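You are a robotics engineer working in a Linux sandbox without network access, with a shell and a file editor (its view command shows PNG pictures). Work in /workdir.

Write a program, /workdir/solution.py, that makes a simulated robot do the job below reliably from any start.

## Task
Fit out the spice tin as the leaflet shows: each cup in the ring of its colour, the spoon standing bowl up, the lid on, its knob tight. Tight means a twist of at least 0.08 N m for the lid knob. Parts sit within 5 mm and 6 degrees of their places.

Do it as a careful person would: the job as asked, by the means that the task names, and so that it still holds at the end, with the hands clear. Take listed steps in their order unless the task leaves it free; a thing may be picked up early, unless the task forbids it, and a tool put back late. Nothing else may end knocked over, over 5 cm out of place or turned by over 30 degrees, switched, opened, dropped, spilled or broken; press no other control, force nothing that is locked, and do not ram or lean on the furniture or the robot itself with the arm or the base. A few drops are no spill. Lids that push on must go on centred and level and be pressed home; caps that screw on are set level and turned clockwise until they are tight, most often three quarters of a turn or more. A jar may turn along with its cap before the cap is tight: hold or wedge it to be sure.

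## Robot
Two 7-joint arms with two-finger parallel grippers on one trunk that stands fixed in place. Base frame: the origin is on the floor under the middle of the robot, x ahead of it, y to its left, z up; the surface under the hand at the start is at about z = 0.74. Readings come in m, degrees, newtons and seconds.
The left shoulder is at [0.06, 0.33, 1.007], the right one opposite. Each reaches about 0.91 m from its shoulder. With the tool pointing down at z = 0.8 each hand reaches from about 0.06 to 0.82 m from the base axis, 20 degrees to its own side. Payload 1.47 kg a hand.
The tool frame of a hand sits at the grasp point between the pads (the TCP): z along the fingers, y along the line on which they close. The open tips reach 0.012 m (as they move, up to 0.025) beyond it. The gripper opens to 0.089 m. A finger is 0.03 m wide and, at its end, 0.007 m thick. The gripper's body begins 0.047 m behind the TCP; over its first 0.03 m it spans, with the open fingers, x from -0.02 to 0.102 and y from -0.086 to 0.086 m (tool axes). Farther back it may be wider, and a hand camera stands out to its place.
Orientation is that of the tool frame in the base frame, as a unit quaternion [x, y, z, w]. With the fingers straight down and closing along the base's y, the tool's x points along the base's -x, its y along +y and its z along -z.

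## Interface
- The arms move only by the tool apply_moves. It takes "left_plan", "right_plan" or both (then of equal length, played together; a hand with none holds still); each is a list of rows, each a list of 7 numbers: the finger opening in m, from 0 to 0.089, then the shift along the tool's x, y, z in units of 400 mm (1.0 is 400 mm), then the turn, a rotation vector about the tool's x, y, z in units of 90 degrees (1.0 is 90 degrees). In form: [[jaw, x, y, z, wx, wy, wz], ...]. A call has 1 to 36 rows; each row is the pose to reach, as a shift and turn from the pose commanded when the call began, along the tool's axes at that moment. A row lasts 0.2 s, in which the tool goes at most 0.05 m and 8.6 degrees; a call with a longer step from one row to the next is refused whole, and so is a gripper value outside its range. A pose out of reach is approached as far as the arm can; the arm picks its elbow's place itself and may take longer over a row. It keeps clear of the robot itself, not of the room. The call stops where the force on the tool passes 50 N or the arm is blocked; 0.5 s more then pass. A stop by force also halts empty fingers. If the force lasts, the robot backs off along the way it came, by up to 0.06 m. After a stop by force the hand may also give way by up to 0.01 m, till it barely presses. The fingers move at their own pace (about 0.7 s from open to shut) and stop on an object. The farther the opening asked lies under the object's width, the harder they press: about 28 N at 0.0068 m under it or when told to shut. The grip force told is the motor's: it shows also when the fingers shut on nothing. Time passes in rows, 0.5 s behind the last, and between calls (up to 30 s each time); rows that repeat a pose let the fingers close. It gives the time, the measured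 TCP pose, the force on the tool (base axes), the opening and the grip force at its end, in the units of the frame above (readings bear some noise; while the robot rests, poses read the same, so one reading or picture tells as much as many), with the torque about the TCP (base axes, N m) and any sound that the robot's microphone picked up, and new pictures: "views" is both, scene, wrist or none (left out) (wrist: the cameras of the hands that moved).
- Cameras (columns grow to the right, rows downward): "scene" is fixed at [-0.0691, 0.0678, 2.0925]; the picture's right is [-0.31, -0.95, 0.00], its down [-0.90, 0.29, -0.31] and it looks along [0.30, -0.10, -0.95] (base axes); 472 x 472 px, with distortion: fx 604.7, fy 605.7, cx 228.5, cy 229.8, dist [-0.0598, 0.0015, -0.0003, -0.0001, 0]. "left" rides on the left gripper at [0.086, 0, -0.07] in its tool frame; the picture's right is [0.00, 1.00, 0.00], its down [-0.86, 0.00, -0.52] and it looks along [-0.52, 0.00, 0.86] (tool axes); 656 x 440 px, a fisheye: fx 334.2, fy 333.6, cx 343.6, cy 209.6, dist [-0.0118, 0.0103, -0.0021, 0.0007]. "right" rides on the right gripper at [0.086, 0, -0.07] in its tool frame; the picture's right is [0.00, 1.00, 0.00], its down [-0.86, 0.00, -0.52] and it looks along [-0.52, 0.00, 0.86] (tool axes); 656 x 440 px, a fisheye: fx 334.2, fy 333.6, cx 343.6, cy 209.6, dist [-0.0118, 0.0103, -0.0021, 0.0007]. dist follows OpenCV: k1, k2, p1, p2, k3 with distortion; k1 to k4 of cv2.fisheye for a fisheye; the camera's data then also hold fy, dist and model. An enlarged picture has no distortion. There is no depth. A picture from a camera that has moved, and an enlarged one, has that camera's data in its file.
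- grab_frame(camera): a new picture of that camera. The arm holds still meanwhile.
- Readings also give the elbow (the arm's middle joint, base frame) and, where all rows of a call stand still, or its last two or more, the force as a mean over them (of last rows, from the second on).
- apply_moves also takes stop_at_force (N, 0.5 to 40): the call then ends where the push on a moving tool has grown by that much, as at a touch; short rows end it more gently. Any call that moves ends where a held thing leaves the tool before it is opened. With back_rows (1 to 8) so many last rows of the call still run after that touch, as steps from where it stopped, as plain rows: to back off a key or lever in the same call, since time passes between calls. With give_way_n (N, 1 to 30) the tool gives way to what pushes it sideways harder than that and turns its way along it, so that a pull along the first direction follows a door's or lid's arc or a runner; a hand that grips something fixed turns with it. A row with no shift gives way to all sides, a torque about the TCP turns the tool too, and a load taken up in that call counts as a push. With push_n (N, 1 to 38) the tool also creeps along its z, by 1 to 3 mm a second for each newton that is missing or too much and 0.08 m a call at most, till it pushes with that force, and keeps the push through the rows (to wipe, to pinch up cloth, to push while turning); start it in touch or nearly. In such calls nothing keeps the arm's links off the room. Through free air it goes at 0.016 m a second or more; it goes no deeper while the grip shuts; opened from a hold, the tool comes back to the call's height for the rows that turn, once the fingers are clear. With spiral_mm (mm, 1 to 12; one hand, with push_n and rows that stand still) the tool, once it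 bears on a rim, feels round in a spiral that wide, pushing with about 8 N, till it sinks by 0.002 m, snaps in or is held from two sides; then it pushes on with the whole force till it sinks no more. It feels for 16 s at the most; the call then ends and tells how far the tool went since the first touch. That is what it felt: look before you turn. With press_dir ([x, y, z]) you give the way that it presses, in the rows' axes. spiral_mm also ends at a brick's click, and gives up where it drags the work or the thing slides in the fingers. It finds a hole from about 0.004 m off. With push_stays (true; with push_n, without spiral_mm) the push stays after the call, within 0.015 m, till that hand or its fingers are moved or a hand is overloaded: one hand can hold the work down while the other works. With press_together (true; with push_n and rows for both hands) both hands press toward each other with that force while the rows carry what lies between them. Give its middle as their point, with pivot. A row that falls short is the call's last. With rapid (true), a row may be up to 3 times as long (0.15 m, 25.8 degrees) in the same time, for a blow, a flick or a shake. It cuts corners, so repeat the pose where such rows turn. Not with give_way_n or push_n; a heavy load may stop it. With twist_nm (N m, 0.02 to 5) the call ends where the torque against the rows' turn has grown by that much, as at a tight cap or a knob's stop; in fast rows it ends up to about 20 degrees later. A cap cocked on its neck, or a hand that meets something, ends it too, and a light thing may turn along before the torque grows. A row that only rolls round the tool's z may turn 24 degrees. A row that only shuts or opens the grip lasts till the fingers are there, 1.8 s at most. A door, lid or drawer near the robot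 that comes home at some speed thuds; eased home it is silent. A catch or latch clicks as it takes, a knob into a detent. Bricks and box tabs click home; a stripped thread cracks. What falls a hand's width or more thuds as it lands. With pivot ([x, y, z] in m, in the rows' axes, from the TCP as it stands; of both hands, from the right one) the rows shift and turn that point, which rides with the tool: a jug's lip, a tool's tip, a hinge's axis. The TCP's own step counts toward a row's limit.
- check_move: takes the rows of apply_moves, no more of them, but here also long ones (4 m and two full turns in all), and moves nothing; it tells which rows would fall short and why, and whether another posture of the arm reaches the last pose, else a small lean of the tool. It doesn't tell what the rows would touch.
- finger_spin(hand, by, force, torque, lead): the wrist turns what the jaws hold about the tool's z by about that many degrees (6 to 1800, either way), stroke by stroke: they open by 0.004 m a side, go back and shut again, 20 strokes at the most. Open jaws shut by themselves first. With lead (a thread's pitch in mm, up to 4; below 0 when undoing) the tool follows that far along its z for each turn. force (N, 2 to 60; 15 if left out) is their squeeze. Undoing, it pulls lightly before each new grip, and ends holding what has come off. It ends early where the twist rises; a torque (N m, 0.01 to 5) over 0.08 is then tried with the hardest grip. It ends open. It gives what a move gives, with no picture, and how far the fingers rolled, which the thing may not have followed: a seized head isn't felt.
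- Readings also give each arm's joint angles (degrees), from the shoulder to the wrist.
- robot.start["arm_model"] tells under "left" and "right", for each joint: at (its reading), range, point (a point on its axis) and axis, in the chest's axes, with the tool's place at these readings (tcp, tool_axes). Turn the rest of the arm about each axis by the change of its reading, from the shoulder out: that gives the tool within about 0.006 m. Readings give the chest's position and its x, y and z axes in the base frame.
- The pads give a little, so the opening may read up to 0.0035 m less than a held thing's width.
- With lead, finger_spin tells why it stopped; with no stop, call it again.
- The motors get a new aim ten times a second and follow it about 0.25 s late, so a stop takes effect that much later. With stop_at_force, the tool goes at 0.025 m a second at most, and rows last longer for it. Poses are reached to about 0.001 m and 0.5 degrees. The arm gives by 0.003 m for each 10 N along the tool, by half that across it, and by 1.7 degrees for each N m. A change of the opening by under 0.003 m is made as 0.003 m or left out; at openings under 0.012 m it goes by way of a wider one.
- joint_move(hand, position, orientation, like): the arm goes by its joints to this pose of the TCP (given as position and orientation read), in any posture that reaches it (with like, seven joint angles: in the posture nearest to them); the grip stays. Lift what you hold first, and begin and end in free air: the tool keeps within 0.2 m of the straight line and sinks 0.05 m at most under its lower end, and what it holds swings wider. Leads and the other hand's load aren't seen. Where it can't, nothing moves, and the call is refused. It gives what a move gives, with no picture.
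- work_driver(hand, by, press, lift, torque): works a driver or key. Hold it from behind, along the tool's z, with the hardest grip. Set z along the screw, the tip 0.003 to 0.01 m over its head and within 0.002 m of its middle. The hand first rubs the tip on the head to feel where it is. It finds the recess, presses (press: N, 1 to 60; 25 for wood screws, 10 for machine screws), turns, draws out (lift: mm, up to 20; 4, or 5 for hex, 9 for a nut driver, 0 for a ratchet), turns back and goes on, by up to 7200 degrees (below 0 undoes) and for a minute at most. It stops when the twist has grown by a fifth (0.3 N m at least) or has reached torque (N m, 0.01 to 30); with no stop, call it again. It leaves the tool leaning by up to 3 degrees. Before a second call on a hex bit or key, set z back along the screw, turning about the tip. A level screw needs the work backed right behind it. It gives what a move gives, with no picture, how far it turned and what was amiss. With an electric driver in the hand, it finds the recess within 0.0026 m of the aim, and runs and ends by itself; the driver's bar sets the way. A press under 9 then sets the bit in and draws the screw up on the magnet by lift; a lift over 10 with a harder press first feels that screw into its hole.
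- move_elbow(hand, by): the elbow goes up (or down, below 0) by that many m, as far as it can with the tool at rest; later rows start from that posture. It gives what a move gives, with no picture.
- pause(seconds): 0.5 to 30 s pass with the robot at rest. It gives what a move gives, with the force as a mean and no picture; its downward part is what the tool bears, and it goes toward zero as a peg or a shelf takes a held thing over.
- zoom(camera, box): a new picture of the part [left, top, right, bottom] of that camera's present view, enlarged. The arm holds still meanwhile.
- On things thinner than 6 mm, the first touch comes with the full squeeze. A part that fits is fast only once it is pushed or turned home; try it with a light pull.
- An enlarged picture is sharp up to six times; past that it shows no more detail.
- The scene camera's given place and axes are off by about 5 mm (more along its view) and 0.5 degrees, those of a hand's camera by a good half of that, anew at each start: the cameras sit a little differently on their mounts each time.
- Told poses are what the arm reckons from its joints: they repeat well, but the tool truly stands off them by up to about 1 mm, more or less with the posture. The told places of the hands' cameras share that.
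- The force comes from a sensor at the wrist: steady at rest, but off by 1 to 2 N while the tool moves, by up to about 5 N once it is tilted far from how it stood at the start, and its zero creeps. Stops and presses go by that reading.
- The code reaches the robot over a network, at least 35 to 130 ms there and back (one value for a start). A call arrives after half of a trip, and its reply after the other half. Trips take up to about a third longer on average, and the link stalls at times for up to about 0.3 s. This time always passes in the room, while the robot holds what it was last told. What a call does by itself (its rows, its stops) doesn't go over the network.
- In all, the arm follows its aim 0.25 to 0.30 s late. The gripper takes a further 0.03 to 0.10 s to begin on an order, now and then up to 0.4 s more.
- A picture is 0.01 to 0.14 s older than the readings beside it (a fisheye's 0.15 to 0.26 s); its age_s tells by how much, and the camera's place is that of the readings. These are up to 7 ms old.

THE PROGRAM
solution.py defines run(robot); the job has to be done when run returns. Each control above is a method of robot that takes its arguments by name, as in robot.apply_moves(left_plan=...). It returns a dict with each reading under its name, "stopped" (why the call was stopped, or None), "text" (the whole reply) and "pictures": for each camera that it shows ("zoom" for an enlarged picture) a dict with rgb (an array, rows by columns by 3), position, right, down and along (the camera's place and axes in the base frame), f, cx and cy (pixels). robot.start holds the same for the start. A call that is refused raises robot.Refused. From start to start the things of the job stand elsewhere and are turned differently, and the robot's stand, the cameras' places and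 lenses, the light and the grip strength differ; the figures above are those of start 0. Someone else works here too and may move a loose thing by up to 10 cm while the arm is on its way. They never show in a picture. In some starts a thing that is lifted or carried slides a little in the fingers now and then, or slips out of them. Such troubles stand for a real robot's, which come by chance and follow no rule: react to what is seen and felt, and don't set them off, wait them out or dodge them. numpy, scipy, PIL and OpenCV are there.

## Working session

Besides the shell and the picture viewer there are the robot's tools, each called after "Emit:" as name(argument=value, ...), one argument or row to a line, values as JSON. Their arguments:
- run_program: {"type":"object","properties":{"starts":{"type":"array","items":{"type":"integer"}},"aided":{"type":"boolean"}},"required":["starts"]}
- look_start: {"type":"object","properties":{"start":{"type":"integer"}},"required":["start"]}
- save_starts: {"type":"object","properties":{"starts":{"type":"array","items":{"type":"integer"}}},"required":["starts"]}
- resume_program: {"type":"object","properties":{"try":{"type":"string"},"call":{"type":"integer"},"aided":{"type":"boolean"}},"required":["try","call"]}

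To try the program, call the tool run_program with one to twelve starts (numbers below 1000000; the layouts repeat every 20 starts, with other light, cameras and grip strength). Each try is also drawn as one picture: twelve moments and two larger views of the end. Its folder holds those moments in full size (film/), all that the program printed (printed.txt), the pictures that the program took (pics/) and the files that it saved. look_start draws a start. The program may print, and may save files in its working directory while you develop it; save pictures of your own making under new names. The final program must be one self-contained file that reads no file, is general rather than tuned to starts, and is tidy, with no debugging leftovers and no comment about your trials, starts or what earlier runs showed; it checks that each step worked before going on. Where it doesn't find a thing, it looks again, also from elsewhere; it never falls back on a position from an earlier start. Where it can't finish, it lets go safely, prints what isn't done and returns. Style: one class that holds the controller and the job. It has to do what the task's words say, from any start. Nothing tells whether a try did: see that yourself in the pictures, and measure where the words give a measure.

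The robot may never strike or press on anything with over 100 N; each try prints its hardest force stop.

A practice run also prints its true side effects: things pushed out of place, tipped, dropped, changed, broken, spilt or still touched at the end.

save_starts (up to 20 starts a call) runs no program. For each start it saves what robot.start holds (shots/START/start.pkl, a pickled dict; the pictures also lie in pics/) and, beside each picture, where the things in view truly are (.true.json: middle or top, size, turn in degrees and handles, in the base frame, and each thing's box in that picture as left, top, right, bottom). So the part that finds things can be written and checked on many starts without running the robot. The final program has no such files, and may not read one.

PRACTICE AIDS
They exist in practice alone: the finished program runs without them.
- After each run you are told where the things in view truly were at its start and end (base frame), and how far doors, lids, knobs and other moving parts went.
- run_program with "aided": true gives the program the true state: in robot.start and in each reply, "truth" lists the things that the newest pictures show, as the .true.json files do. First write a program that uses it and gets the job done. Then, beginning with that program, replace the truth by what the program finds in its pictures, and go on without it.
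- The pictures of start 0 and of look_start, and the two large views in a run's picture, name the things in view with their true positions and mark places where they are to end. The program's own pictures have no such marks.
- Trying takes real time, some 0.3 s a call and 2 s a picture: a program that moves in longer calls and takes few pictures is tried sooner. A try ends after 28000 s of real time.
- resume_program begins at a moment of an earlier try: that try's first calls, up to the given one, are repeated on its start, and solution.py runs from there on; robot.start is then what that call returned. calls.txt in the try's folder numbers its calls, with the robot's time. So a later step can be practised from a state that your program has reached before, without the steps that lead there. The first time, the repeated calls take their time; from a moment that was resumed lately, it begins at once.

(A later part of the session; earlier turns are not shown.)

```bash
cd /workdir && ls && wc -l src/*.py && cat t57.py
```

```text
__pycache__
base.py
cal1.py
cal2.py
close.pkl
colours.pkl
dev.py
devjob.py
dry.py
e1.py
e2.py
ed.py
exp.py
fal.py
fal2
fallen
final_v5.py
h.py
hook_drop.py
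hook_drop2.py
hook_spoon.py
hook_stop.py
lines.npy
logger.py
mk.py
mont.py
mounts.pkl
p1.py
per
pics
prof.py
rs.sh
runs
seed.py
shots
slips.txt
solution.py
spoons.pkl
spoons2.pkl
src
src_v2
src_v3
src_v4
src_v5
src_v6
src_v7
start0
t1.py
t10.py
t11.py
t12.py
t13.py
t14.py
t15.py
t16.py
t17.py
t18.py
t19.py
t2.py
t20.py
t21.py
t22.py
t23.py
t24.py
t25.py
t26.py
t27.py
t28.py
t29.py
t3.py
t30.py
t31.py
t32.py
t33.py
t34.py
t35.py
t36.py
t37.py
t38.py
t39.py
t4.py
t40.py
t41.py
t41.txt
t42.py
t43.py
t44.py
t44.txt
t45.py
t46.py
t47.py
t48.py
t49.pkl
t49.py
t50.pkl
t50.py
t51.py
t52.py
t53.py
t54.py
t54.txt
t55.py
t56.py
t57.py
t_cal.py
tab.py
tab2.py
tl.py
v.png
v_401.png
v_402.png
v_405.png
v_411.png
v_knob.png
v_spoon.png
vis.py
z431.pkl
   88 src/a_head.py
  150 src/b_parts.py
  145 src/c_vision.py
  291 src/d_fit.py
  132 src/e_motion.py
  265 src/f_hands.py
  423 src/g_job.py
 1494 total
"""replays every stray search of the runs"""
from dev import *
exec(build(out=None))
for run in sorted(sum([glob.glob(f'runs/{r}*') for r in sys.argv[1:]],[])):
    L=raw(run); first=[i for i,(n,k,o) in enumerate(L) if n=='grab_frame'][:10]
    z=[i for i,(n,k,o) in enumerate(L) if n=='zoom' and k['box'][2]-k['box'][0]>220]
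    j,views=views_of(run,SpiceTinJob,which=lambda i:i in z or i in first); V=[v for v in views if v.index in z]
    for g in range(0,len(V)-2,3):
        T={}
        for n,k,o in L[:V[g+2].index+1]:
            if isinstance(o,dict): T.update({t['name']:t for t in o.get('truth',[])})
        j.things={'tin':thing_at('tin',TIN,[*T['spice tin']['centre'][:2],BOARD]),'lid':thing_at('lid',LID,[*T['spice tin lid']['centre'][:2],BOARD]),'knob':thing_at('knob',KNOB,[*T['lid knob']['centre'][:2],BOARD])}
        j.things['holder']=thing_at('holder',HOLDER,j.things['tin'].position+[-.095,-.125,0])
        for n,t in T.items():
            if n.endswith(' cup'): j.things[n]=thing_at(n,CUP,[*t['centre'][:2],t['centre'][2]-.022])
        c=np.array(T['spice spoon']['centre']); place=np.r_[V[g].tool[0][:2],BOARD]; hues=[]
        def hue(*a): h=SpiceTinJob.hue(j,*a); hues.append((round(float(h[0]),2),round(float(apart(a[0].position,c))*1000))); return h
        j.hue=hue; j.proven=lambda f:f
        s=j.find_stray_spoon(place,V[g:g+3])
        print(run[5:],T['spice spoon']['tilt'],'found',round(s.score,2),round(tilt_of(s.rotation)),(middle_of(s)-c)*1e3,hues,flush=True)
```

```bash
cd /workdir && cat src/a_head.py src/b_*.py
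```

```text
"""Fit out the spice tin: frame, seven cups, spoon, lid and knob, in the leaflet's order."""
from functools import partial
from types import SimpleNamespace

import cv2
import numpy as np
from scipy.ndimage import gaussian_filter1d, maximum_filter
from scipy.optimize import least_squares, linear_sum_assignment
from scipy.spatial import Delaunay
from scipy.spatial.transform import Rotation

UP = np.array([0.0, 0.0, 1.0])
LEVEL = np.eye(3)
TOOL_DOWN = np.diag([-1.0, 1.0, -1.0])

# The robot.
SIDE = {"left": 1, "right": -1}
OTHER = {"left": "right", "right": "left"}
SHOULDER = np.array([0.06, 0.33, 1.007])
PARKING = np.array([0.3, 0.52, 1.04])
EASY_POSTURE = [10.0, -44.0, -35.0, 134.0, -28.0, 87.0, -72.0]
SURVEY = np.array([[0.46, 0.3, 1.04], [0.46, 0.04, 1.04], [0.33, -0.06, 1.04], [0.33, 0.13, 1.04], [0.33, 0.3, 1.04]])
SURVEY_SHIFTS = np.array([[0.0, 0.0, 0.0], [0.04, 0.07, -0.04], [-0.04, -0.04, -0.06], [0.08, 0.03, -0.02]])
CAMERA_PLACE = np.array([0.086, 0.0, -0.0693])
CAMERA_AXES = np.array([[0.0, -0.856, -0.517], [1.0, 0.0, 0.0], [0.0, -0.517, 0.856]])
OPEN = 0.089
# Straight edges of a finger as the hand camera sees them, in mm from the middle of the pad's plane
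# at the fingertip: from, to, outward direction, number of points.
FINGER_EDGES = [((-14.5, 0.15, -33.0), (-14.5, 0.15, -5.0), (0, -1, 0), 14),
                ((11.0, 0.0, -1.71), (-11.0, 0.0, -1.78), (0, 0, 1), 12),
                ((15.0, 3.0, -1.53), (15.0, 5.5, -1.48), (0, 0, 1), 5),
                ((16.0, 7.02, -4.0), (16.0, 7.06, -15.0), (0, 1, 0), 7),
                ((8.0, 13.84, -11.0), (8.0, 14.09, -33.0), (0, 1, 0), 12)]


def turn(axis, degrees):
    return Rotation.from_rotvec(np.radians(degrees) * np.asarray(axis, float)).as_matrix()


def heading(degrees):
    return np.array([np.cos(np.radians(degrees)), np.sin(np.radians(degrees)), 0.0])


def bearing(vector):
    return np.degrees(np.arctan2(vector[1], vector[0]))


def wrap(degrees):
    return (degrees + 180.0) % 360.0 - 180.0


def apart(a, b):
    """Distance seen from above."""
    return np.linalg.norm(np.asarray(a)[..., :2] - np.asarray(b)[..., :2], axis=-1)


def unit(vectors):
    return vectors / (np.linalg.norm(vectors, axis=-1, keepdims=True) + 1e-12)


def lean_of(axis):
    """The shortest turn from upright to an axis, as a rotation vector."""
    return unit(np.cross(UP, axis)) * np.arccos(np.clip(axis[2], -1, 1))


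def angle_between(a, b):
    return np.degrees(Rotation.from_matrix(a.T @ b).magnitude())


def tilt_of(rotation):
    return np.degrees(np.arccos(np.clip(rotation[2, 2], -1, 1)))


def tool_pose(yaw, lean=(0.0, 0.0, 0.0)):
    return Rotation.from_rotvec(lean).as_matrix() @ turn(UP, yaw) @ TOOL_DOWN


def yaw_and_lean(rotation):
    lean = lean_of(-rotation[:, 2])
    return bearing(Rotation.from_rotvec(-lean).apply(rotation[:, 1])) - 90.0, lean


def tip_reach(gap):
    """How far the fingertips stand beyond the TCP at an opening."""
    return np.interp(gap, [0.0, 0.015, 0.03, 0.05, 0.065, 0.078, 0.089],
                     [0.0243, 0.025, 0.025, 0.0228, 0.020, 0.0163, 0.0123])


EDGE, BRIGHT_LINE, BRIGHTENING = range(3)
# Which way a circle of a part's outline faces: outward and upward.
TOP, WALL, BOTTOM = (0, 1), (1, 0), (0, -1)
# What a fit may change, of the shifts along x, y, z and the turns about them.
SLIDES, RISES, TIPS, LEANS, SPINS = [0, 1], [0, 1, 2], [0, 1, 2, 3, 4], [3, 4], [5]
# How many pixels from the outline a fit looks for edges, round by round.
NEAR, WIDE, ENLARGED = (4, 2.5, 1.5, 1.5), (6, 4, 2.5, 1.5, 1.5), (12, 8, 4, 2, 2)


def circle(radius, height, count, facing=TOP, centre=(0.0, 0.0), kind=EDGE):
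    """Outline rows [point, tangent, facing, kind] of a circle round a part's axis."""
    angle = np.arange(count) * 2 * np.pi / count
    out = np.c_[np.cos(angle), np.sin(angle), np.zeros(count)]
    return np.c_[radius * out + [*centre, height], np.cross(UP, out), facing[0] * out + facing[1] * UP,
                 np.full(count, kind)]


def part(radius, height, sure, circles, mark=None, walls=(), shell=None, pivot=None):
    """A part's bulk, the match that proves it seen, its circles, those by which it is sought (radii, height),
    its round walls (radius, bottom, top), a convex shell and the height about which a fit leans it."""
    return SimpleNamespace(radius=radius, height=height, sure=sure, rows=np.vstack(circles), mark=mark, walls=walls,
                           shell=shell, pivot=pivot or 0.8 * height)


def grip(tips, opening, width, squeeze, release, play, rights=True):
    """How high over its foot a part is pinched; the finger openings to come, as read, as asked and to leave;
    how early it may touch down in its place without standing on an edge; and whether it is turned upright."""
    return SimpleNamespace(tips=tips, opening=opening, width=width, squeeze=squeeze, release=release, play=play,
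                           rights=rights)


def thing_at(name, shape, position, rotation=LEVEL):
    return SimpleNamespace(name=name, part=shape, position=np.array(position, float), rotation=rotation)


def middle_of(thing):
    return thing.position + thing.part.height / 2 * thing.rotation[:, 2]


def lowest(thing):
    """The height of the lowest point of a thing's outline."""
    return thing.position[2] + (thing.part.rows[:, :3] @ thing.rotation[2]).min()


def overhang(thing):
    """How far a leaning part's edge stands over or under its middle for the lean alone."""
    return thing.part.radius * np.hypot(*thing.rotation[:2, 2]) * (thing.name in ON_RIM)


def ranked(things):
    return sorted(things, key=lambda thing: -thing.score)


def best_of(things):
    return max(things, key=lambda thing: thing.score, default=None)


# The parts. The frame's own axes are those of the base when it lies as the leaflet draws it.
TABLE, BOARD = 0.74, 0.749
RINGS = {"yellow": np.zeros(3), "orange": 0.06 * heading(210), "white": 0.06 * heading(90),
         "red": 0.06 * heading(330), "brown": 0.06 * heading(270), "black": 0.06 * heading(150),
         "green": 0.06 * heading(30)}
SOCKET = 0.076 * heading(240)
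TIN = part(0.0957, 0.062, 0.15, [circle(0.0951, 0.0615, 90, kind=BRIGHT_LINE), circle(0.0953, 0.061, 90)],
           ([0.0953], 0.061))
LID = part(0.099, 0.016, 0.4, [circle(0.079, 0.014, 72), circle(0.0975, 0.013, 72)], ([0.079, 0.0975], 0.0135))
FRAME = part(0.09, 0.016, 0.25, [circle(0.0086, 0.016, 16, centre=SOCKET[:2])]
             + [circle(radius, 0.016, 24, centre=ring[:2]) for ring in RINGS.values() for radius in (0.0268, 0.0304)],
             ([0.0268, 0.0304], 0.016))
CUP = part(0.025, 0.044, 0.35, [circle(0.0242, 0.044, 48, kind=BRIGHT_LINE), circle(0.0248, 0.039, 24, WALL),
                                circle(0.0248, 0.018, 48, WALL), circle(0.0245, 0.001, 24, WALL),
                                circle(0.0242, 0.0, 36, BOTTOM)],
           ([0.0242], 0.043), [(0.0248, 0.019, 0.038)])
KNOB = part(0.016, 0.028, 0.25, [circle(0.0156, 0.026, 40), circle(0.0156, 0.016, 32, WALL),
                                 circle(0.01, 0.0, 24, WALL), circle(0.01, 0.0, 24, BOTTOM),
                                 circle(0.0156, 0.016, 32, BOTTOM)],
            ([0.0157], 0.025), [(0.0158, 0.016, 0.026)])
BOWL = np.array([[x, radius * c, 0.047 + radius * s] for c, s, _ in map(heading, range(0, 360, 15))
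                 for x, radius in ((-0.002, 0.009), (0.001, 0.0063), (0.0022, 0.0038), (0.003, 0.0))])
SPOON = part(0.012, 0.056, 0.42, [circle(0.003, 0.038, 24)], walls=[(0.003, 0.017, 0.038)], shell=BOWL, pivot=0.007)
BARE_SPOON = part(0.04, 0.056, 0.3, [circle(0.003, 0.0, 12, BOTTOM)], shell=BOWL,
                  walls=[(0.003, 0.001, 0.038), (0.0026, 0.002, 0.038), (0.0022, 0.003, 0.038)])
HOLDER = part(0.012, 0.014, 0.25, [circle(0.012, 0.014, 36), circle(0.0038, 0.014, 16),
                                   circle(0.012, 0.0, 24, WALL)],
              ([0.012, 0.004], 0.014), [(0.012, 0.001, 0.014)])
SOCKET_TOP = part(0.0086, 0.016, 0.3, [circle(0.0086, 0.016, 32), circle(0.005, 0.016, 24)])
GRIPS = {"frame": grip(0.0035, 0.088, 0.076, 0.066, 0.085, 0.012),
         "spoon": grip(0.041, 0.025, 0.004, 0.0, 0.012, 0.003),
         "lid": grip(0.017, 0.025, 0.0056, 0.0, 0.025, 0.003),
         "knob": grip(0.01, 0.05, 0.032, 0.02, 0.05, 0.0025),
         **{colour: grip(0.03, 0.07, 0.0495, 0.04, 0.055, 0.01) for colour in RINGS}}
# The grips on a fallen cup: across it, and by its mouth and bottom.
ACROSS = grip(0.03, 0.056, 0.0495, 0.04, 0.06, 0.03)
BY_ENDS = grip(0.022, 0.055, 0.044, 0.035, 0.055, 0.03, rights=False)
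# The grips on the lying spoon: with a pitched hand just under its bowl, flat by its stem, and by its two ends.
BY_NECK = grip(0.018, 0.02, 0.005, 0.0, 0.04, 0.03)
BY_STEM = grip(0.018, 0.013, 0.005, 0.0, 0.02, 0.03, rights=False)
LENGTHWISE = grip(0.028, 0.068, 0.055, 0.046, 0.068, 0.03, rights=False)
# Where a part is tried beside the aim, along the tool's axes, when it doesn't go in.
NUDGES = 0.0025 * np.array([[0, 0, 0], [0, 0, 0], [1, 0, 0], [-1, 0, 0], [0, 1, 0], [0, -1, 0]])
# Heights over the board at which the parts' feet end.
IN_TIN, LID_SEAT, KNOB_START, KNOB_SEAT = 0.003, 0.05, 0.07, 0.066
# Heights over the board at which the feet of the frame and the lid cross the tin's rim when they rest on it.
ON_RIM = {"frame": 0.067, "lid": 0.054}
# How far over the floor of its hole the spoon is held at the end of the way down.
SPOON_DROP = 0.0085
# The knob's thread in m a turn, a stroke of the wrist and the least turn to tightness in degrees, tight in N m.
PITCH, STROKE, LEAST_TURN, TIGHT = 0.001, 210, 1000, 0.14
ATTEMPTS = 8
# The tilt past which a part counts as fallen, the postures in which it is then sought, the shifts along its axes
# by which a rough find is varied, and the most that the tool leans to stand it up.
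FALLEN = 28
UPSIDE_DOWN = turn([1, 0, 0], 180)
POSTURES = [LEVEL, UPSIDE_DOWN] + [turn(heading(direction), tilt) for tilt in (35, 65, 95, 130)
                                   for direction in range(0, 360, 30)]
AROUND = np.mgrid[-1:2, -1:2, -1:2].reshape(3, -1).T * [0.006, 0.006, 0.012]
MOST_LEAN = np.radians(65)
# How the spoon may stand, and how it may lie: flat or on its bowl's edge.
SPUN = [turn(UP, spin) for spin in range(0, 360, 10)]
LYING = [spun @ turn([0, 1, 0], tilt) @ turn(UP, roll) for spun in SPUN
         for tilt, roll in ((90, 0), (90, 180), (84, 90), (84, 270))]
# Hues as log(red / green), log(green / blue) and log(brightest), in the order of RINGS.
RING_HUES = np.array([[0.27, 0.87, 5.2], [0.58, 0.49, 5.15], [0.04, 0.06, 5.3], [0.84, 0.25, 5.0],
                      [0.37, 0.27, 4.6], [0.15, 0.12, 4.2], [-0.08, 0.56, 4.8]])
BAND_HUES = np.array([[0.35, 1.75, 4.8], [0.77, 0.96, 4.65], [0.15, 0.13, 4.75], [1.06, 0.49, 4.5],
                      [0.47, 0.47, 4.15], [0.25, 0.27, 3.65], [-0.15, 0.78, 4.35]])
HUE_SPREAD = np.array([0.1, 0.15, 0.3])
# The places searched: on the table, and on a plane round a point of the tin's rim.
TABLE_GRID = np.mgrid[150:800, -650:600, :1].reshape(3, 650, 1250).transpose(1, 2, 0) / 1000
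RIM_GRID = np.mgrid[-190:190:2, -140:140:2, :1].reshape(3, 190, 140).transpose(1, 2, 0) / 1000


def grip_on(thing, rotation):
    """How the fingers take a thing with the tool at this rotation."""
    fallen, along = tilt_of(thing.rotation) > FALLEN, abs(thing.rotation[:, 2] @ rotation[:, 1]) > 0.7
    if fallen and thing.part is CUP:
        return BY_ENDS if along else ACROSS
    if fallen and thing.part is BARE_SPOON:
        return LENGTHWISE if along else BY_NECK if tilt_of(-rotation) > 15 else BY_STEM
    return GRIPS[thing.name]


def spoon_at(hole, posture):
    return thing_at("spoon", SPOON, hole + SPOON.pivot * (UP - posture[:, 2]), posture)


class Trouble(Exception):
    """A step has gone wrong and has to be begun anew."""
```

```bash
cd /workdir && cat src/c_*.py src/d_*.py
```

```text
class SpiceTinJob:
    """Sees with the two hand cameras, moves the two arms and does the job."""

    def __init__(self, robot):
        self.robot = robot
        self.state = dict(robot.start)
        self.jaw = {hand: OPEN for hand in SIDE}
        self.mount = {hand: (CAMERA_PLACE, CAMERA_AXES) for hand in SIDE}
        self.calibrated = set()
        self.things, self.board, self.held = {}, None, None
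        self.placed, self.righted, self.blocked = [], [], []
        self.surveys, self.screwed = 0, 0.0

    # ------------------------------------------------------------------ pictures

    def pose(self, hand):
        return (np.array(self.state[hand + "_position"]),
                Rotation.from_quat(self.state[hand + "_orientation"]).as_matrix())

    def gap(self, hand):
        return self.state[hand + "_finger_gap"]

    def make_view(self, hand, picture):
        """A picture with its lens, its edges and the place of the hand that took it."""
        image = np.sqrt(picture["rgb"].astype(np.float32) + 6.0) * 16.0
        view = SimpleNamespace(
            hand=hand, rgb=picture["rgb"].astype(np.float32), image=image, gap=self.gap(hand), tool=self.pose(hand),
            focal=np.array([picture["f"], picture.get("fy", picture["f"])]),
            centre=np.array([picture["cx"], picture["cy"]]), dist=picture.get("dist"),
            fisheye=picture.get("model") == "fisheye")
        view.scale = max(1.0, 0.6 * picture["f"] / self.robot.start["pictures"][hand]["f"]) ** 0.5
        view.edges = self.edge_field(image, view.scale)
        self.place_camera(view)
        return view

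    def place_camera(self, view):
        """Puts the view's camera on its mount and blanks out the gripper."""
        place, axes = self.mount[view.hand]
        position, rotation = view.tool
        view.position, view.axes = position + rotation @ place, rotation @ axes
        view.clear = np.full(view.rgb.shape[:2], 255, np.uint8)
        inner, tip = view.gap / 2, tip_reach(view.gap)
        blocks = [[(x, side * y, tip + z) for x in (-half, half) for y, z in profile]
                  for side in (-1, 1) for half, profile in (
                      (0.0165, [(inner - 0.001, 0.0), (inner + 0.008, 0.0), (inner + 0.008, -0.04),
                                (inner - 0.001, -0.04)]),
                      (0.009, [(inner, -0.007), (inner + 0.0155, -0.007), (inner + 0.0155, -0.04), (inner, -0.04)]),
                      (0.018, [(inner, -0.036), (inner + 0.018, -0.036), (inner + 0.05, -0.055), (0.09, -0.085),
                               (0.02, -0.085)]))]
        blocks.append([(x, y, z) for x in (-0.024, 0.024) for y in np.linspace(-0.06, 0.06, 7)
                       for z in (-0.044, -0.07)])
        for block in blocks:
            corners = self.project(view, position + np.array(block) @ rotation.T).clip(-3000, 3000)
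            cv2.fillConvexPoly(view.clear, cv2.convexHull(corners.astype(np.int32)), 0)
        view.clear[cv2.blur(view.rgb.max(axis=2), (5, 5)) < 1.5] = 0
        view.clear = cv2.erode(view.clear, np.ones((5, 5)), borderValue=0)

    @staticmethod
    def edge_field(image, scale=1.0):
        """Per pixel the doubled angle of the colour edge as a vector, of length 1 where the edge is clear."""
        smooth = cv2.GaussianBlur(image, (0, 0), 0.8 * scale)
        gx, gy = (cv2.Sobel(smooth, -1, dx, 1 - dx) / 8 for dx in (1, 0))
        tensor = np.dstack([(gx * gx - gy * gy).sum(2), 2 * (gx * gy).sum(2), (gx * gx + gy * gy).sum(2)])
        tensor = cv2.GaussianBlur(tensor, (0, 0), 0.7 * scale)
        return tensor[..., :2] / (tensor[..., 2:] + 25.0 / scale ** 2)

    @staticmethod
    def project(view, points, camera=None):
        position, axes = camera or (view.position, view.axes)
        local = (points - position) @ axes
        radius = np.hypot(local[..., 0], local[..., 1]) + 1e-12
        if view.fisheye:
            angle = np.arctan2(radius, local[..., 2])
            spread = angle * np.polyval([*view.dist[::-1], 1.0], angle * angle) / radius
        else:
            spread = 1.0 / np.maximum(local[..., 2], 1e-4)
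        return local[..., :2] * spread[..., None] * view.focal + view.centre

    @staticmethod
    def sample(image, pixels):
        flat = pixels.reshape(-1, pixels.shape[-2], 2).astype(np.float32)
        return cv2.remap(image, flat, None, cv2.INTER_LINEAR).reshape(*pixels.shape[:-1], *image.shape[2:])

    def image_normals(self, view, points, tangents, camera=None):
        pixels = self.project(view, points, camera)
        along = unit(self.project(view, points + 1e-4 * tangents, camera) - pixels)
        return pixels, along[:, ::-1] * [1, -1]

    def snap_to_edges(self, view, pixels, normals, reach, kinds):
        """Moves each pixel along its normal onto the best edge within reach; gives it a weight."""
        steps = np.arange(-reach - 3, reach + 3.01, 0.5) * view.scale
        line = pixels[:, None] + steps[:, None] * normals[:, None]
        across = normals[:, None, ::-1] * [1, -1] * view.scale
        profile = sum(self.sample(view.image, line + k * across) for k in (-1, 0, 1)) / 3
        slope = 2 * gaussian_filter1d(profile, 1.6, axis=1, order=1)
        bend = 7 * gaussian_filter1d(profile.mean(2), 2.0, axis=1, order=2)
        strength = np.choose(np.reshape(kinds, (-1, 1)), [np.linalg.norm(slope, axis=2), -bend, slope.sum(2) / 1.7])
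        merit = strength.clip(0) * (strength == maximum_filter(strength, (1, 3)))
        merit *= np.exp(-0.5 * (steps / view.scale / reach) ** 2) * (abs(steps) <= reach * view.scale)
        rows, best = np.arange(len(pixels)), merit.argmax(1).clip(1, len(steps) - 2)
        before, peak, after = (strength[rows, best + k] for k in (-1, 0, 1))
        shift = steps[best] + 0.25 * view.scale * (before - after) / np.minimum(before - 2 * peak + after, -1e-6)
        weight = np.minimum(peak / 8.0, 1.0) * (merit[rows, best] > 0)
        return pixels + (shift * (weight > 0))[:, None] * normals, weight

    def calibrate(self, views):
        """Finds how a hand's camera sits on its mount from the outline of the open fingers."""
        rows = [np.r_[(np.add(a, np.subtract(b, a) * t) / 1000 + [0, views[0].gap / 2, tip_reach(OPEN)]) * mirror,
                      np.subtract(b, a) * mirror / 1000, out * mirror]
                for mirror in np.array([[1, 1, 1], [1, -1, 1]]) for a, b, out, count in FINGER_EDGES
                for t in np.linspace(0, 1, count)]
        points, tangents, outward = np.split(np.array(rows), 3, axis=1)

        def camera(x):
            return CAMERA_PLACE + x[3:], Rotation.from_rotvec(x[:3]).as_matrix() @ CAMERA_AXES

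        def outline(x):
            pixels, normals = self.image_normals(views[0], points, unit(tangents), camera(x))
            out = self.project(views[0], points + 1e-4 * outward, camera(x)) - pixels
            return pixels, normals * np.sign((normals * out).sum(1))[:, None]

        x = np.zeros(6)
        normals = outline(x)[1]
        grey = cv2.GaussianBlur(np.mean([view.image.mean(2) for view in views], axis=0), (0, 0), 1.0)
        shifts = np.mgrid[-12:13, -12:13, -12:13].reshape(3, -1).T / 1000
        pixels = self.project(views[0], points - shifts[:, None], camera(x))
        contrast = self.sample(grey, pixels + 2.5 * normals) - self.sample(grey, pixels - 2.5 * normals)
        x[3:] = shifts[np.clip(contrast, -30, 30).mean(1).argmax()]
        for reach in (4, 2, 1.5):
            pixels, normals = outline(x)
            found, weight = map(np.array, zip(*[self.snap_to_edges(view, pixels, normals, reach, BRIGHTENING)
                                                for view in views]))

            def misfit(x):
                off = ((self.project(views[0], points, camera(x)) - found) * normals).sum(2) * weight
                return np.r_[off.ravel() / len(views) ** 0.5, x[:3] / 0.01, x[3:] / 0.008]

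            fit = least_squares(misfit, x, loss="soft_l1", f_scale=0.3, x_scale=1e-3)
            x = fit.x
        off = abs(((self.project(views[0], points, camera(x)) - found) * normals).sum(2))
        self.mount[views[0].hand] = camera(x)
        for view in views:
            self.place_camera(view)
        return np.mean((off < 0.7) & (weight > 0.5))

    # ------------------------------------------------------------------ finding parts

    def in_tin(self, position):
        return "tin" in self.things and apart(position, self.things["tin"].position) < TIN.radius

    def hidden(self, view, points, shown):
        """Which points the gripper, the tin or a cup hides from a view."""
        hidden = self.sample(view.clear, self.project(view, points)) < 255
        rays = (view.position - points) / np.maximum(view.position[2] - points[:, 2:], 1e-3)
        for name, thing in self.things.items():
            if name == shown or (thing.part is not CUP and thing.part is not TIN):
                continue
            low, high = (points + rays * np.maximum(thing.position[2] + z - points[:, 2:], 0)
                         for z in (0.0, thing.part.height))
            way = (high - low)[:, :2]
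            share = np.clip(((thing.position - low)[:, :2] * way).sum(1) / ((way * way).sum(1) + 1e-12), 0, 1)
            behind = apart(low + share[:, None] * (high - low), thing.position) < thing.part.radius + 0.001
            if thing.part is TIN:
                behind &= np.maximum(apart(low, thing.position), apart(high, thing.position)) > TIN.radius - 0.002
            hidden |= behind & (points[:, 2] < thing.position[2] + thing.part.height - 0.003)
        return hidden

    def with_shell(self, view, thing, rows):
        """The outline of a thing's convex shell in even steps, and those of its other rows that the shell leaves."""
        shell = thing.part.shell
        pixels, others = (self.project(view, thing.position + points @ thing.rotation.T).astype(np.float32)
                          for points in (shell, rows[:, :3]))
        hull = cv2.convexHull(pixels, returnPoints=False).ravel()
        hull = np.r_[hull, hull[0]]
        along = np.r_[0, np.cumsum(np.linalg.norm(np.diff(pixels[hull], axis=0), axis=1))]
        steps = np.linspace(0, along[-1], 49)
        corners = np.transpose([np.interp(steps, along, axis) for axis in shell[hull].T])
        sides = np.diff(corners, axis=0)
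        left = [cv2.pointPolygonTest(pixels[hull], pixel.tolist(), False) < 0 for pixel in others]
        return np.r_[rows[left], np.c_[corners[1:] - sides / 2, unit(sides), np.zeros((48, 3)), [EDGE] * 48]]

    def outline(self, view, thing):
        """The points of a thing's outline that a view shows, with their tangents and kinds."""
        eye = (view.position - thing.position) @ thing.rotation
        rows = thing.part.rows
        facing = (unit(eye - rows[:, :3]) * rows[:, 6:9]).sum(1)
        rows = [rows[facing > 0.2]]
        for radius, bottom, top in thing.part.walls:
            if np.hypot(*eye[:2]) > 2 * radius:
                for side in (-1, 1):
                    out = heading(bearing(eye) + side * np.degrees(np.arccos(radius / np.hypot(*eye[:2]))))
                    rows += [np.r_[radius * out + z * UP, UP, out, EDGE][None] for z in np.arange(bottom, top, 0.003)]
        rows = np.vstack(rows) if thing.part.shell is None else self.with_shell(view, thing, np.vstack(rows))
        points, tangents = thing.position + rows[:, :3] @ thing.rotation.T, rows[:, 3:6] @ thing.rotation.T
        seen = ~self.hidden(view, points, thing.name) if len(rows) else []
        return points[seen], tangents[seen], rows[seen, 9].astype(int)

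    def fit(self, guess, views, free=SLIDES, reaches=WIDE):
        """Shifts and turns a thing till its outline lies on the views' edges; scores the match from 0 to 1."""
        thing = SimpleNamespace(**vars(guess))
        for reach in reaches:
            pivot = thing.position + thing.rotation[:, 2] * thing.part.pivot
            slopes, offs, weights = [], [], []
            for view in views:
                points, tangents, kinds = self.outline(view, thing)
                if len(points) > 5:
                    pixels, normals = self.image_normals(view, points, tangents)
                    found, weight = self.snap_to_edges(view, pixels, normals, reach, kinds)
                    moves = [np.tile(axis, (len(points), 1)) for axis in LEVEL]
                    moves += [np.cross(axis, points - pivot) for axis in LEVEL]
                    moved = self.project(view, points + 1e-5 * np.array(moves)[free])
                    slopes.append(((moved - pixels) * normals).sum(2).T / 1e-5 / view.scale)
                    offs.append(((found - pixels) * normals).sum(1) / view.scale)
                    weights.append(weight)
            if not slopes:
                break
            slopes, offs, weights = map(np.concatenate, (slopes, offs, weights))
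            stiffness, step = np.diag(np.array([4e4] * 3 + [30.0] * 3)[free]), np.zeros(6)
            for spread in np.geomspace(reach, max(0.4, reach / 5), 6):
                trust = weights / (1 + ((offs - slopes @ step[free]) / spread) ** 2) ** 2
                step[free] = np.linalg.solve(slopes.T * trust @ slopes + stiffness, slopes.T * trust @ offs)
            change = Rotation.from_rotvec(step[3:]).as_matrix()
            thing.position = pivot + step[:3] + change @ (thing.position - pivot)
            thing.rotation = change @ thing.rotation
        floor = BOARD + IN_TIN if self.in_tin(thing.position) else TABLE
        thing.score, thing.seen = self.match(thing, views) if lowest(thing) > floor - 0.006 else (0.0, 0.0)
        return thing

    def match(self, thing, views):
        """The share of a thing's shown outline that lies on edges, and how many outlines' worth is shown."""
        hits, shown = 0.0, 0
        for view in views:
            points, tangents, kinds = self.outline(view, thing)
            if len(points) > 5:
                pixels, normals = self.image_normals(view, points, tangents)
                found, weight = self.snap_to_edges(view, pixels, normals, 2.0, kinds)
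                doubled = np.c_[normals[:, 0] ** 2 - normals[:, 1] ** 2, 2 * normals.prod(axis=1)]
                along = (unit(self.sample(view.edges, pixels)) * doubled).sum(1) > 0.75
                near = np.linalg.norm(found - pixels, axis=1) < view.scale
                hits, shown = hits + (np.minimum(2 * weight, 1) * near * along).sum(), shown + len(points)
        return hits / (shown + 10), shown / len(thing.part.rows)

    def ring_map(self, views, radii, points):
        """For each point of a flat grid, how well the views show circles of these radii round it."""
        cell = np.linalg.norm(points[1, 0] - points[0, 0])
        size = int(max(radii) / cell) + 3
        dy, dx = np.meshgrid(*[np.arange(-size, size + 1.0)] * 2)
        ring = sum(np.exp(-0.5 * (np.hypot(dx, dy) - radius / cell) ** 2 / 0.5) for radius in radii)
        ring, angle = ring / ring.sum(), 2 * np.arctan2(dx, dy)
        edges, seen = 0.0, 0.0
        for view in views:
            pixels = self.project(view, points)
            clear = (self.sample(view.clear, pixels) == 255) * np.clip(
                1.4 - apart(points, view.position) / (view.position[2] - points[..., 2]), 0, 1).astype(np.float32)
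            edges = edges + self.edge_field(self.sample(view.image, pixels)) * clear[..., None]
            seen = seen + clear
        hits = sum(cv2.filter2D(edges[..., k], -1, ring * wave(angle), borderType=cv2.BORDER_CONSTANT)
                   for k, wave in enumerate((np.cos, np.sin)))
        return hits / (cv2.filter2D(seen, -1, ring, borderType=cv2.BORDER_CONSTANT) + 0.4)

    @staticmethod
    def peaks(scores, count, spacing=9):
        cells = np.argwhere((scores == maximum_filter(scores, spacing)) & (scores > 0.05))
        return [tuple(cell) for cell in cells[np.argsort(-scores[tuple(cells.T)])[:count]]]

    def hue(self, thing, rows, views):
        """The colour of a thing's surface at these points, or NaN where no view shows them."""
        points, facing = thing.position + rows[:, :3] @ thing.rotation.T, rows[:, 6:9] @ thing.rotation.T
        colours = []
        for view in views:
            seen = ~self.hidden(view, points, thing.name) & ((unit(view.position - points) * facing).sum(1) > 0.25)
            if seen.sum() > 5:
                colours.append(np.median(self.sample(view.rgb, self.project(view, points[seen])), axis=0))
        red, green, blue = np.log(np.median(colours, axis=0) + 8) if colours else [np.nan] * 3
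        return np.array([red - green, green - blue, max(red, green, blue)])

    def band_misfits(self, cup, views):
        """How far a cup's band lies from each of the seven colours; a fallen cup's is lit from above like a ring."""
        hue = self.hue(cup, np.vstack([circle(0.0248, z, 36, WALL) for z in (0.024, 0.028, 0.032)]), views)
        hues = [BAND_HUES, (BAND_HUES + RING_HUES) / 2, RING_HUES][:3 if tilt_of(cup.rotation) > FALLEN else 1]
        return np.nan_to_num(np.linalg.norm((hue - np.array(hues)) / HUE_SPREAD, axis=2).min(axis=0), nan=6.0)

    def vacant(self, scores, radius, spare=()):
        """Blanks a map of the table where known things, but for those spared, leave no room for this radius."""
        for name, thing in self.things.items():
            if name not in spare:
                scores[apart(TABLE_GRID, thing.position) < 0.9 * thing.part.radius + 0.8 * radius] = 0
        return scores

    def candidates(self, name, shape, views, count, foot=BOARD, spare=()):
        """The places at which a part with its foot at this height is most likely to stand."""
        radii, height = shape.mark
        scores = self.vacant(self.ring_map(views, radii, TABLE_GRID + (foot + height) * UP), shape.radius, spare)
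        return [thing_at(name, shape, TABLE_GRID[cell] + foot * UP) for cell in self.peaks(scores, count)]

    def find(self, guesses, views, free=SLIDES):
        """Notes the guess that fits best, if it fits well enough."""
        found = best_of(self.fit(guess, views, free, NEAR) for guess in guesses)
        if found and found.score > found.part.sure:
            self.things[found.name] = found

    def fit_standing(self, thing, views):
        """Fits a thing as standing flat on the board, unless it fits much better raised, sunk or leaning."""
        top = thing.position + thing.part.height * thing.rotation[:, 2]
        flat = thing_at(thing.name, thing.part, [*top[:2], BOARD], turn(UP, bearing(thing.rotation[:, 0])))
        spins = SPINS if thing.part is FRAME else []
        flat, loose = self.fit(flat, views, SLIDES + spins), self.fit(thing, views, TIPS + spins)
        return loose if loose.score > flat.score + 0.1 else flat

    def fit_cup(self, guess, views):
        """Fits a cup that stands upright or leans, as one does that stands on the board's edge."""
        cup = self.fit(guess, views, TIPS)
        rim = guess.position + (CUP.height - 0.004) * UP
        leans = [turn(heading(direction), 18) for direction in range(0, 360, 90)] if cup.score < 0.62 else []
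        return best_of([cup] + [self.fit(thing_at(guess.name, CUP, rim - CUP.height * lean[:, 2], lean), views, TIPS)
                                for lean in leans])

    def upright_cups(self, views, count):
        """The cups that stand on the board or in the tin and, if those are too few, on the table."""
        cups, fits = [], []
        spare = ["tin", "frame"] if "frame" in self.placed else []
        for foot in (BOARD, TABLE):
            clear = [cup for cup in cups if cup.score > 0.56]
            if len(clear) < count:
                guesses = self.candidates("cup", CUP, views, count + 3, foot, spare)
                fits += [self.fit_cup(guess, views) for guess in guesses
                         if all(apart(cup.position, guess.position) > 0.02 for cup in clear)]
                cups = []
                for cup in ranked(fits):
                    if cup.score > 0.42 and all(apart(cup.position, other.position) > 0.035 for other in cups):
                        cups.append(cup)
        return cups

    def find_cups(self, views, colours):
        """Tells the cups apart by their bands; one that is in the tin can only be the first that is due."""
        cups = self.upright_cups(views, len(colours))
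        columns = [list(RINGS).index(colour) for colour in colours]
        costs = np.full((len(cups) + len(colours), len(colours)), 75.0)
        for row, cup in enumerate(cups):
            misfits = self.band_misfits(cup, views)[columns]
            if self.in_tin(cup.position):
                misfits[0] = 0.0
            costs[row] = misfits ** 2 + 100 * (misfits > 5.5) + 200 * (1 - cup.score) ** 2
        for row, column in zip(*linear_sum_assignment(costs)):
            if row < len(cups):
                cups[row].name = colours[column]
                self.things[colours[column]] = cups[row]

    def fit_fallen(self, name, shape, middles, postures, views):
        """The best fits of a part that lies round one of these points in about one of these postures."""
        top = middles.mean(axis=0) + shape.radius * UP
        shown = [view for view in views if not self.hidden(view, top[None], name)[0]]
        near = sorted(shown, key=lambda view: np.linalg.norm(view.position - top))[:3]
        rough = [self.fit(thing_at(name, shape, middle - shape.height / 2 * posture[:, 2], posture), near,
                          TIPS + SPINS, (8, 5, 3)) for middle in middles for posture in postures]
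        return [self.fit(thing, views, TIPS + SPINS) for thing in ranked(rough)[:4]]

    def find_fallen(self, name, shape, views):
        """Seeks a cup or the knob in any posture, on the table, in the tin or on top of other things."""
        self.things.pop(name, None)
        fits = []
        for height, count, spare in ((1.4 * shape.radius, 10, ["tin", "frame"]), (0.075, 3, self.things)):
            scores = self.ring_map(views, shape.radius * np.array([0.88, 1.0, 1.12]),
                                   TABLE_GRID + (BOARD + height) * UP)
            scores[TABLE_GRID[..., 0] > self.things["tin"].position[0] + 0.14] = 0
            for cell in self.peaks(self.vacant(scores, shape.radius, spare), count, 15):
                middle = TABLE_GRID[cell] + (BOARD + height - 0.005 * (not self.in_tin(TABLE_GRID[cell]))) * UP
                fits += self.fit_fallen(name, shape, middle[None], POSTURES, views)
        for thing in ranked(fits)[:4]:
            either_way = [thing.rotation, thing.rotation @ UPSIDE_DOWN]
            fits += self.fit_fallen(name, shape, middle_of(thing) + AROUND @ thing.rotation.T, either_way, views)
        for thing in fits:
            if shape is CUP:
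                thing.score -= 0.04 * self.band_misfits(thing, views)[list(RINGS).index(name)]
        found = best_of(thing for thing in fits if all(
            np.linalg.norm(middle_of(thing) - middle_of(other)) > 0.025
            for other in self.things.values() if other.part is CUP))
        if found and found.score > 0.28:
            self.things[name] = found

    def likeliest_on(self, name, shape, views, grid, origin, rotation=LEVEL):
        """Where and how turned the frame or the lid is most likely to lie on a plane through a point."""
        feet, (radii, height) = origin + grid @ rotation.T, shape.mark
        rings = self.ring_map(views, radii, feet + height * rotation[:, 2])
        centres = np.array(list(RINGS.values()) if shape is FRAME else [np.zeros(3)]) / apart(*grid[:2, 0])
        guesses = []
        for yaw in range(0, 60 if shape is FRAME else 1, 3):
            shifts = np.round(centres @ turn(UP, yaw).T).astype(int)
            scores = sum(np.roll(rings, -shift[:2], (0, 1)) for shift in shifts)
            scores = self.vacant(scores, 0.08, ["tin"]) if grid is TABLE_GRID else scores
            guesses.append(thing_at(name, shape, feet.reshape(-1, 3)[scores.argmax()], rotation @ turn(UP, yaw)))
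            guesses[-1].score = scores.max()
        return best_of(guesses)

    def find_frame(self, guess, views):
        """Fits the seven rings, then finds by their colours which way round the frame lies."""
        frame = self.fit(guess, views, TIPS + SPINS)

        def misfit(turned):
            hues = [self.hue(turned, circle(0.0286, 0.016, 24, centre=ring[:2]), views) for ring in RINGS.values()]
            return np.nansum(((hues - RING_HUES) / HUE_SPREAD) ** 2)

        turns = [thing_at("frame", FRAME, frame.position, frame.rotation @ turn(UP, 60 * k)) for k in range(6)]
        self.find([min(turns, key=misfit)], views, TIPS + SPINS)

    def find_perched(self, name, shape, views):
        """Seeks the frame or the lid where it rests on the tin's rim, level or leaning."""
        rim = self.things["tin"].position + ON_RIM[name] * UP
        near = sorted(views, key=lambda view: apart(view.position + 0.08 * view.axes[:, 2], rim))[:4]
        guesses = ranked(self.likeliest_on(name, shape, near, RIM_GRID, rim + TIN.radius * heading(side),
                                           turn(UP, side) @ turn([0, 1, 0], tilt))
                         for side in range(0, 360, 15) for tilt in range(-42, 43, 6))
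        found = best_of(self.fit(guess, views, TIPS + SPINS, (14, 10, *WIDE)) for guess in guesses[:30])
        if shape is FRAME:
            self.find_frame(found, views)
        else:
            self.find([found], views, TIPS)

    def find_stray_spoon(self, place, views):
        """The spoon as it stands or lies on the bare board near a place, sought by its bowl: a lying one's is grey."""
        def bowls(radius, height):
            points = TABLE_GRID + (BOARD + height) * UP
            scores = self.ring_map(views, [radius], points) * (apart(points, place) < 0.1)
            return [points[cell] for cell in self.peaks(self.vacant(scores, SPOON.radius, ["spoon"]), 3)]

        guesses = [thing_at("spoon", BARE_SPOON, bowl + shift - 0.047 * UP, posture)
                   for bowl in bowls(0.003, 0.047) for posture in SPUN[::2] for shift in AROUND[1::3] / 2]
        guesses += [thing_at("spoon", BARE_SPOON, [*(bowl - 0.047 * posture[:, 2])[:2], BOARD + 0.003], posture)
                    for bowl in bowls(0.0085, 0.004)
                    if self.hue(thing_at("spoon", SPOON, bowl), circle(0.004, 0.0, 12), views)[0] < 0.2
                    for posture in LYING]
        if not guesses:
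            raise Trouble("spoon is not found")
        rough = ranked(self.fit(guess, views, SLIDES + SPINS, (8, 5, 3)) for guess in guesses)
        return self.proven(best_of(self.fit(spoon, views, SLIDES + SPINS, NEAR) for spoon in rough[:12]))
```

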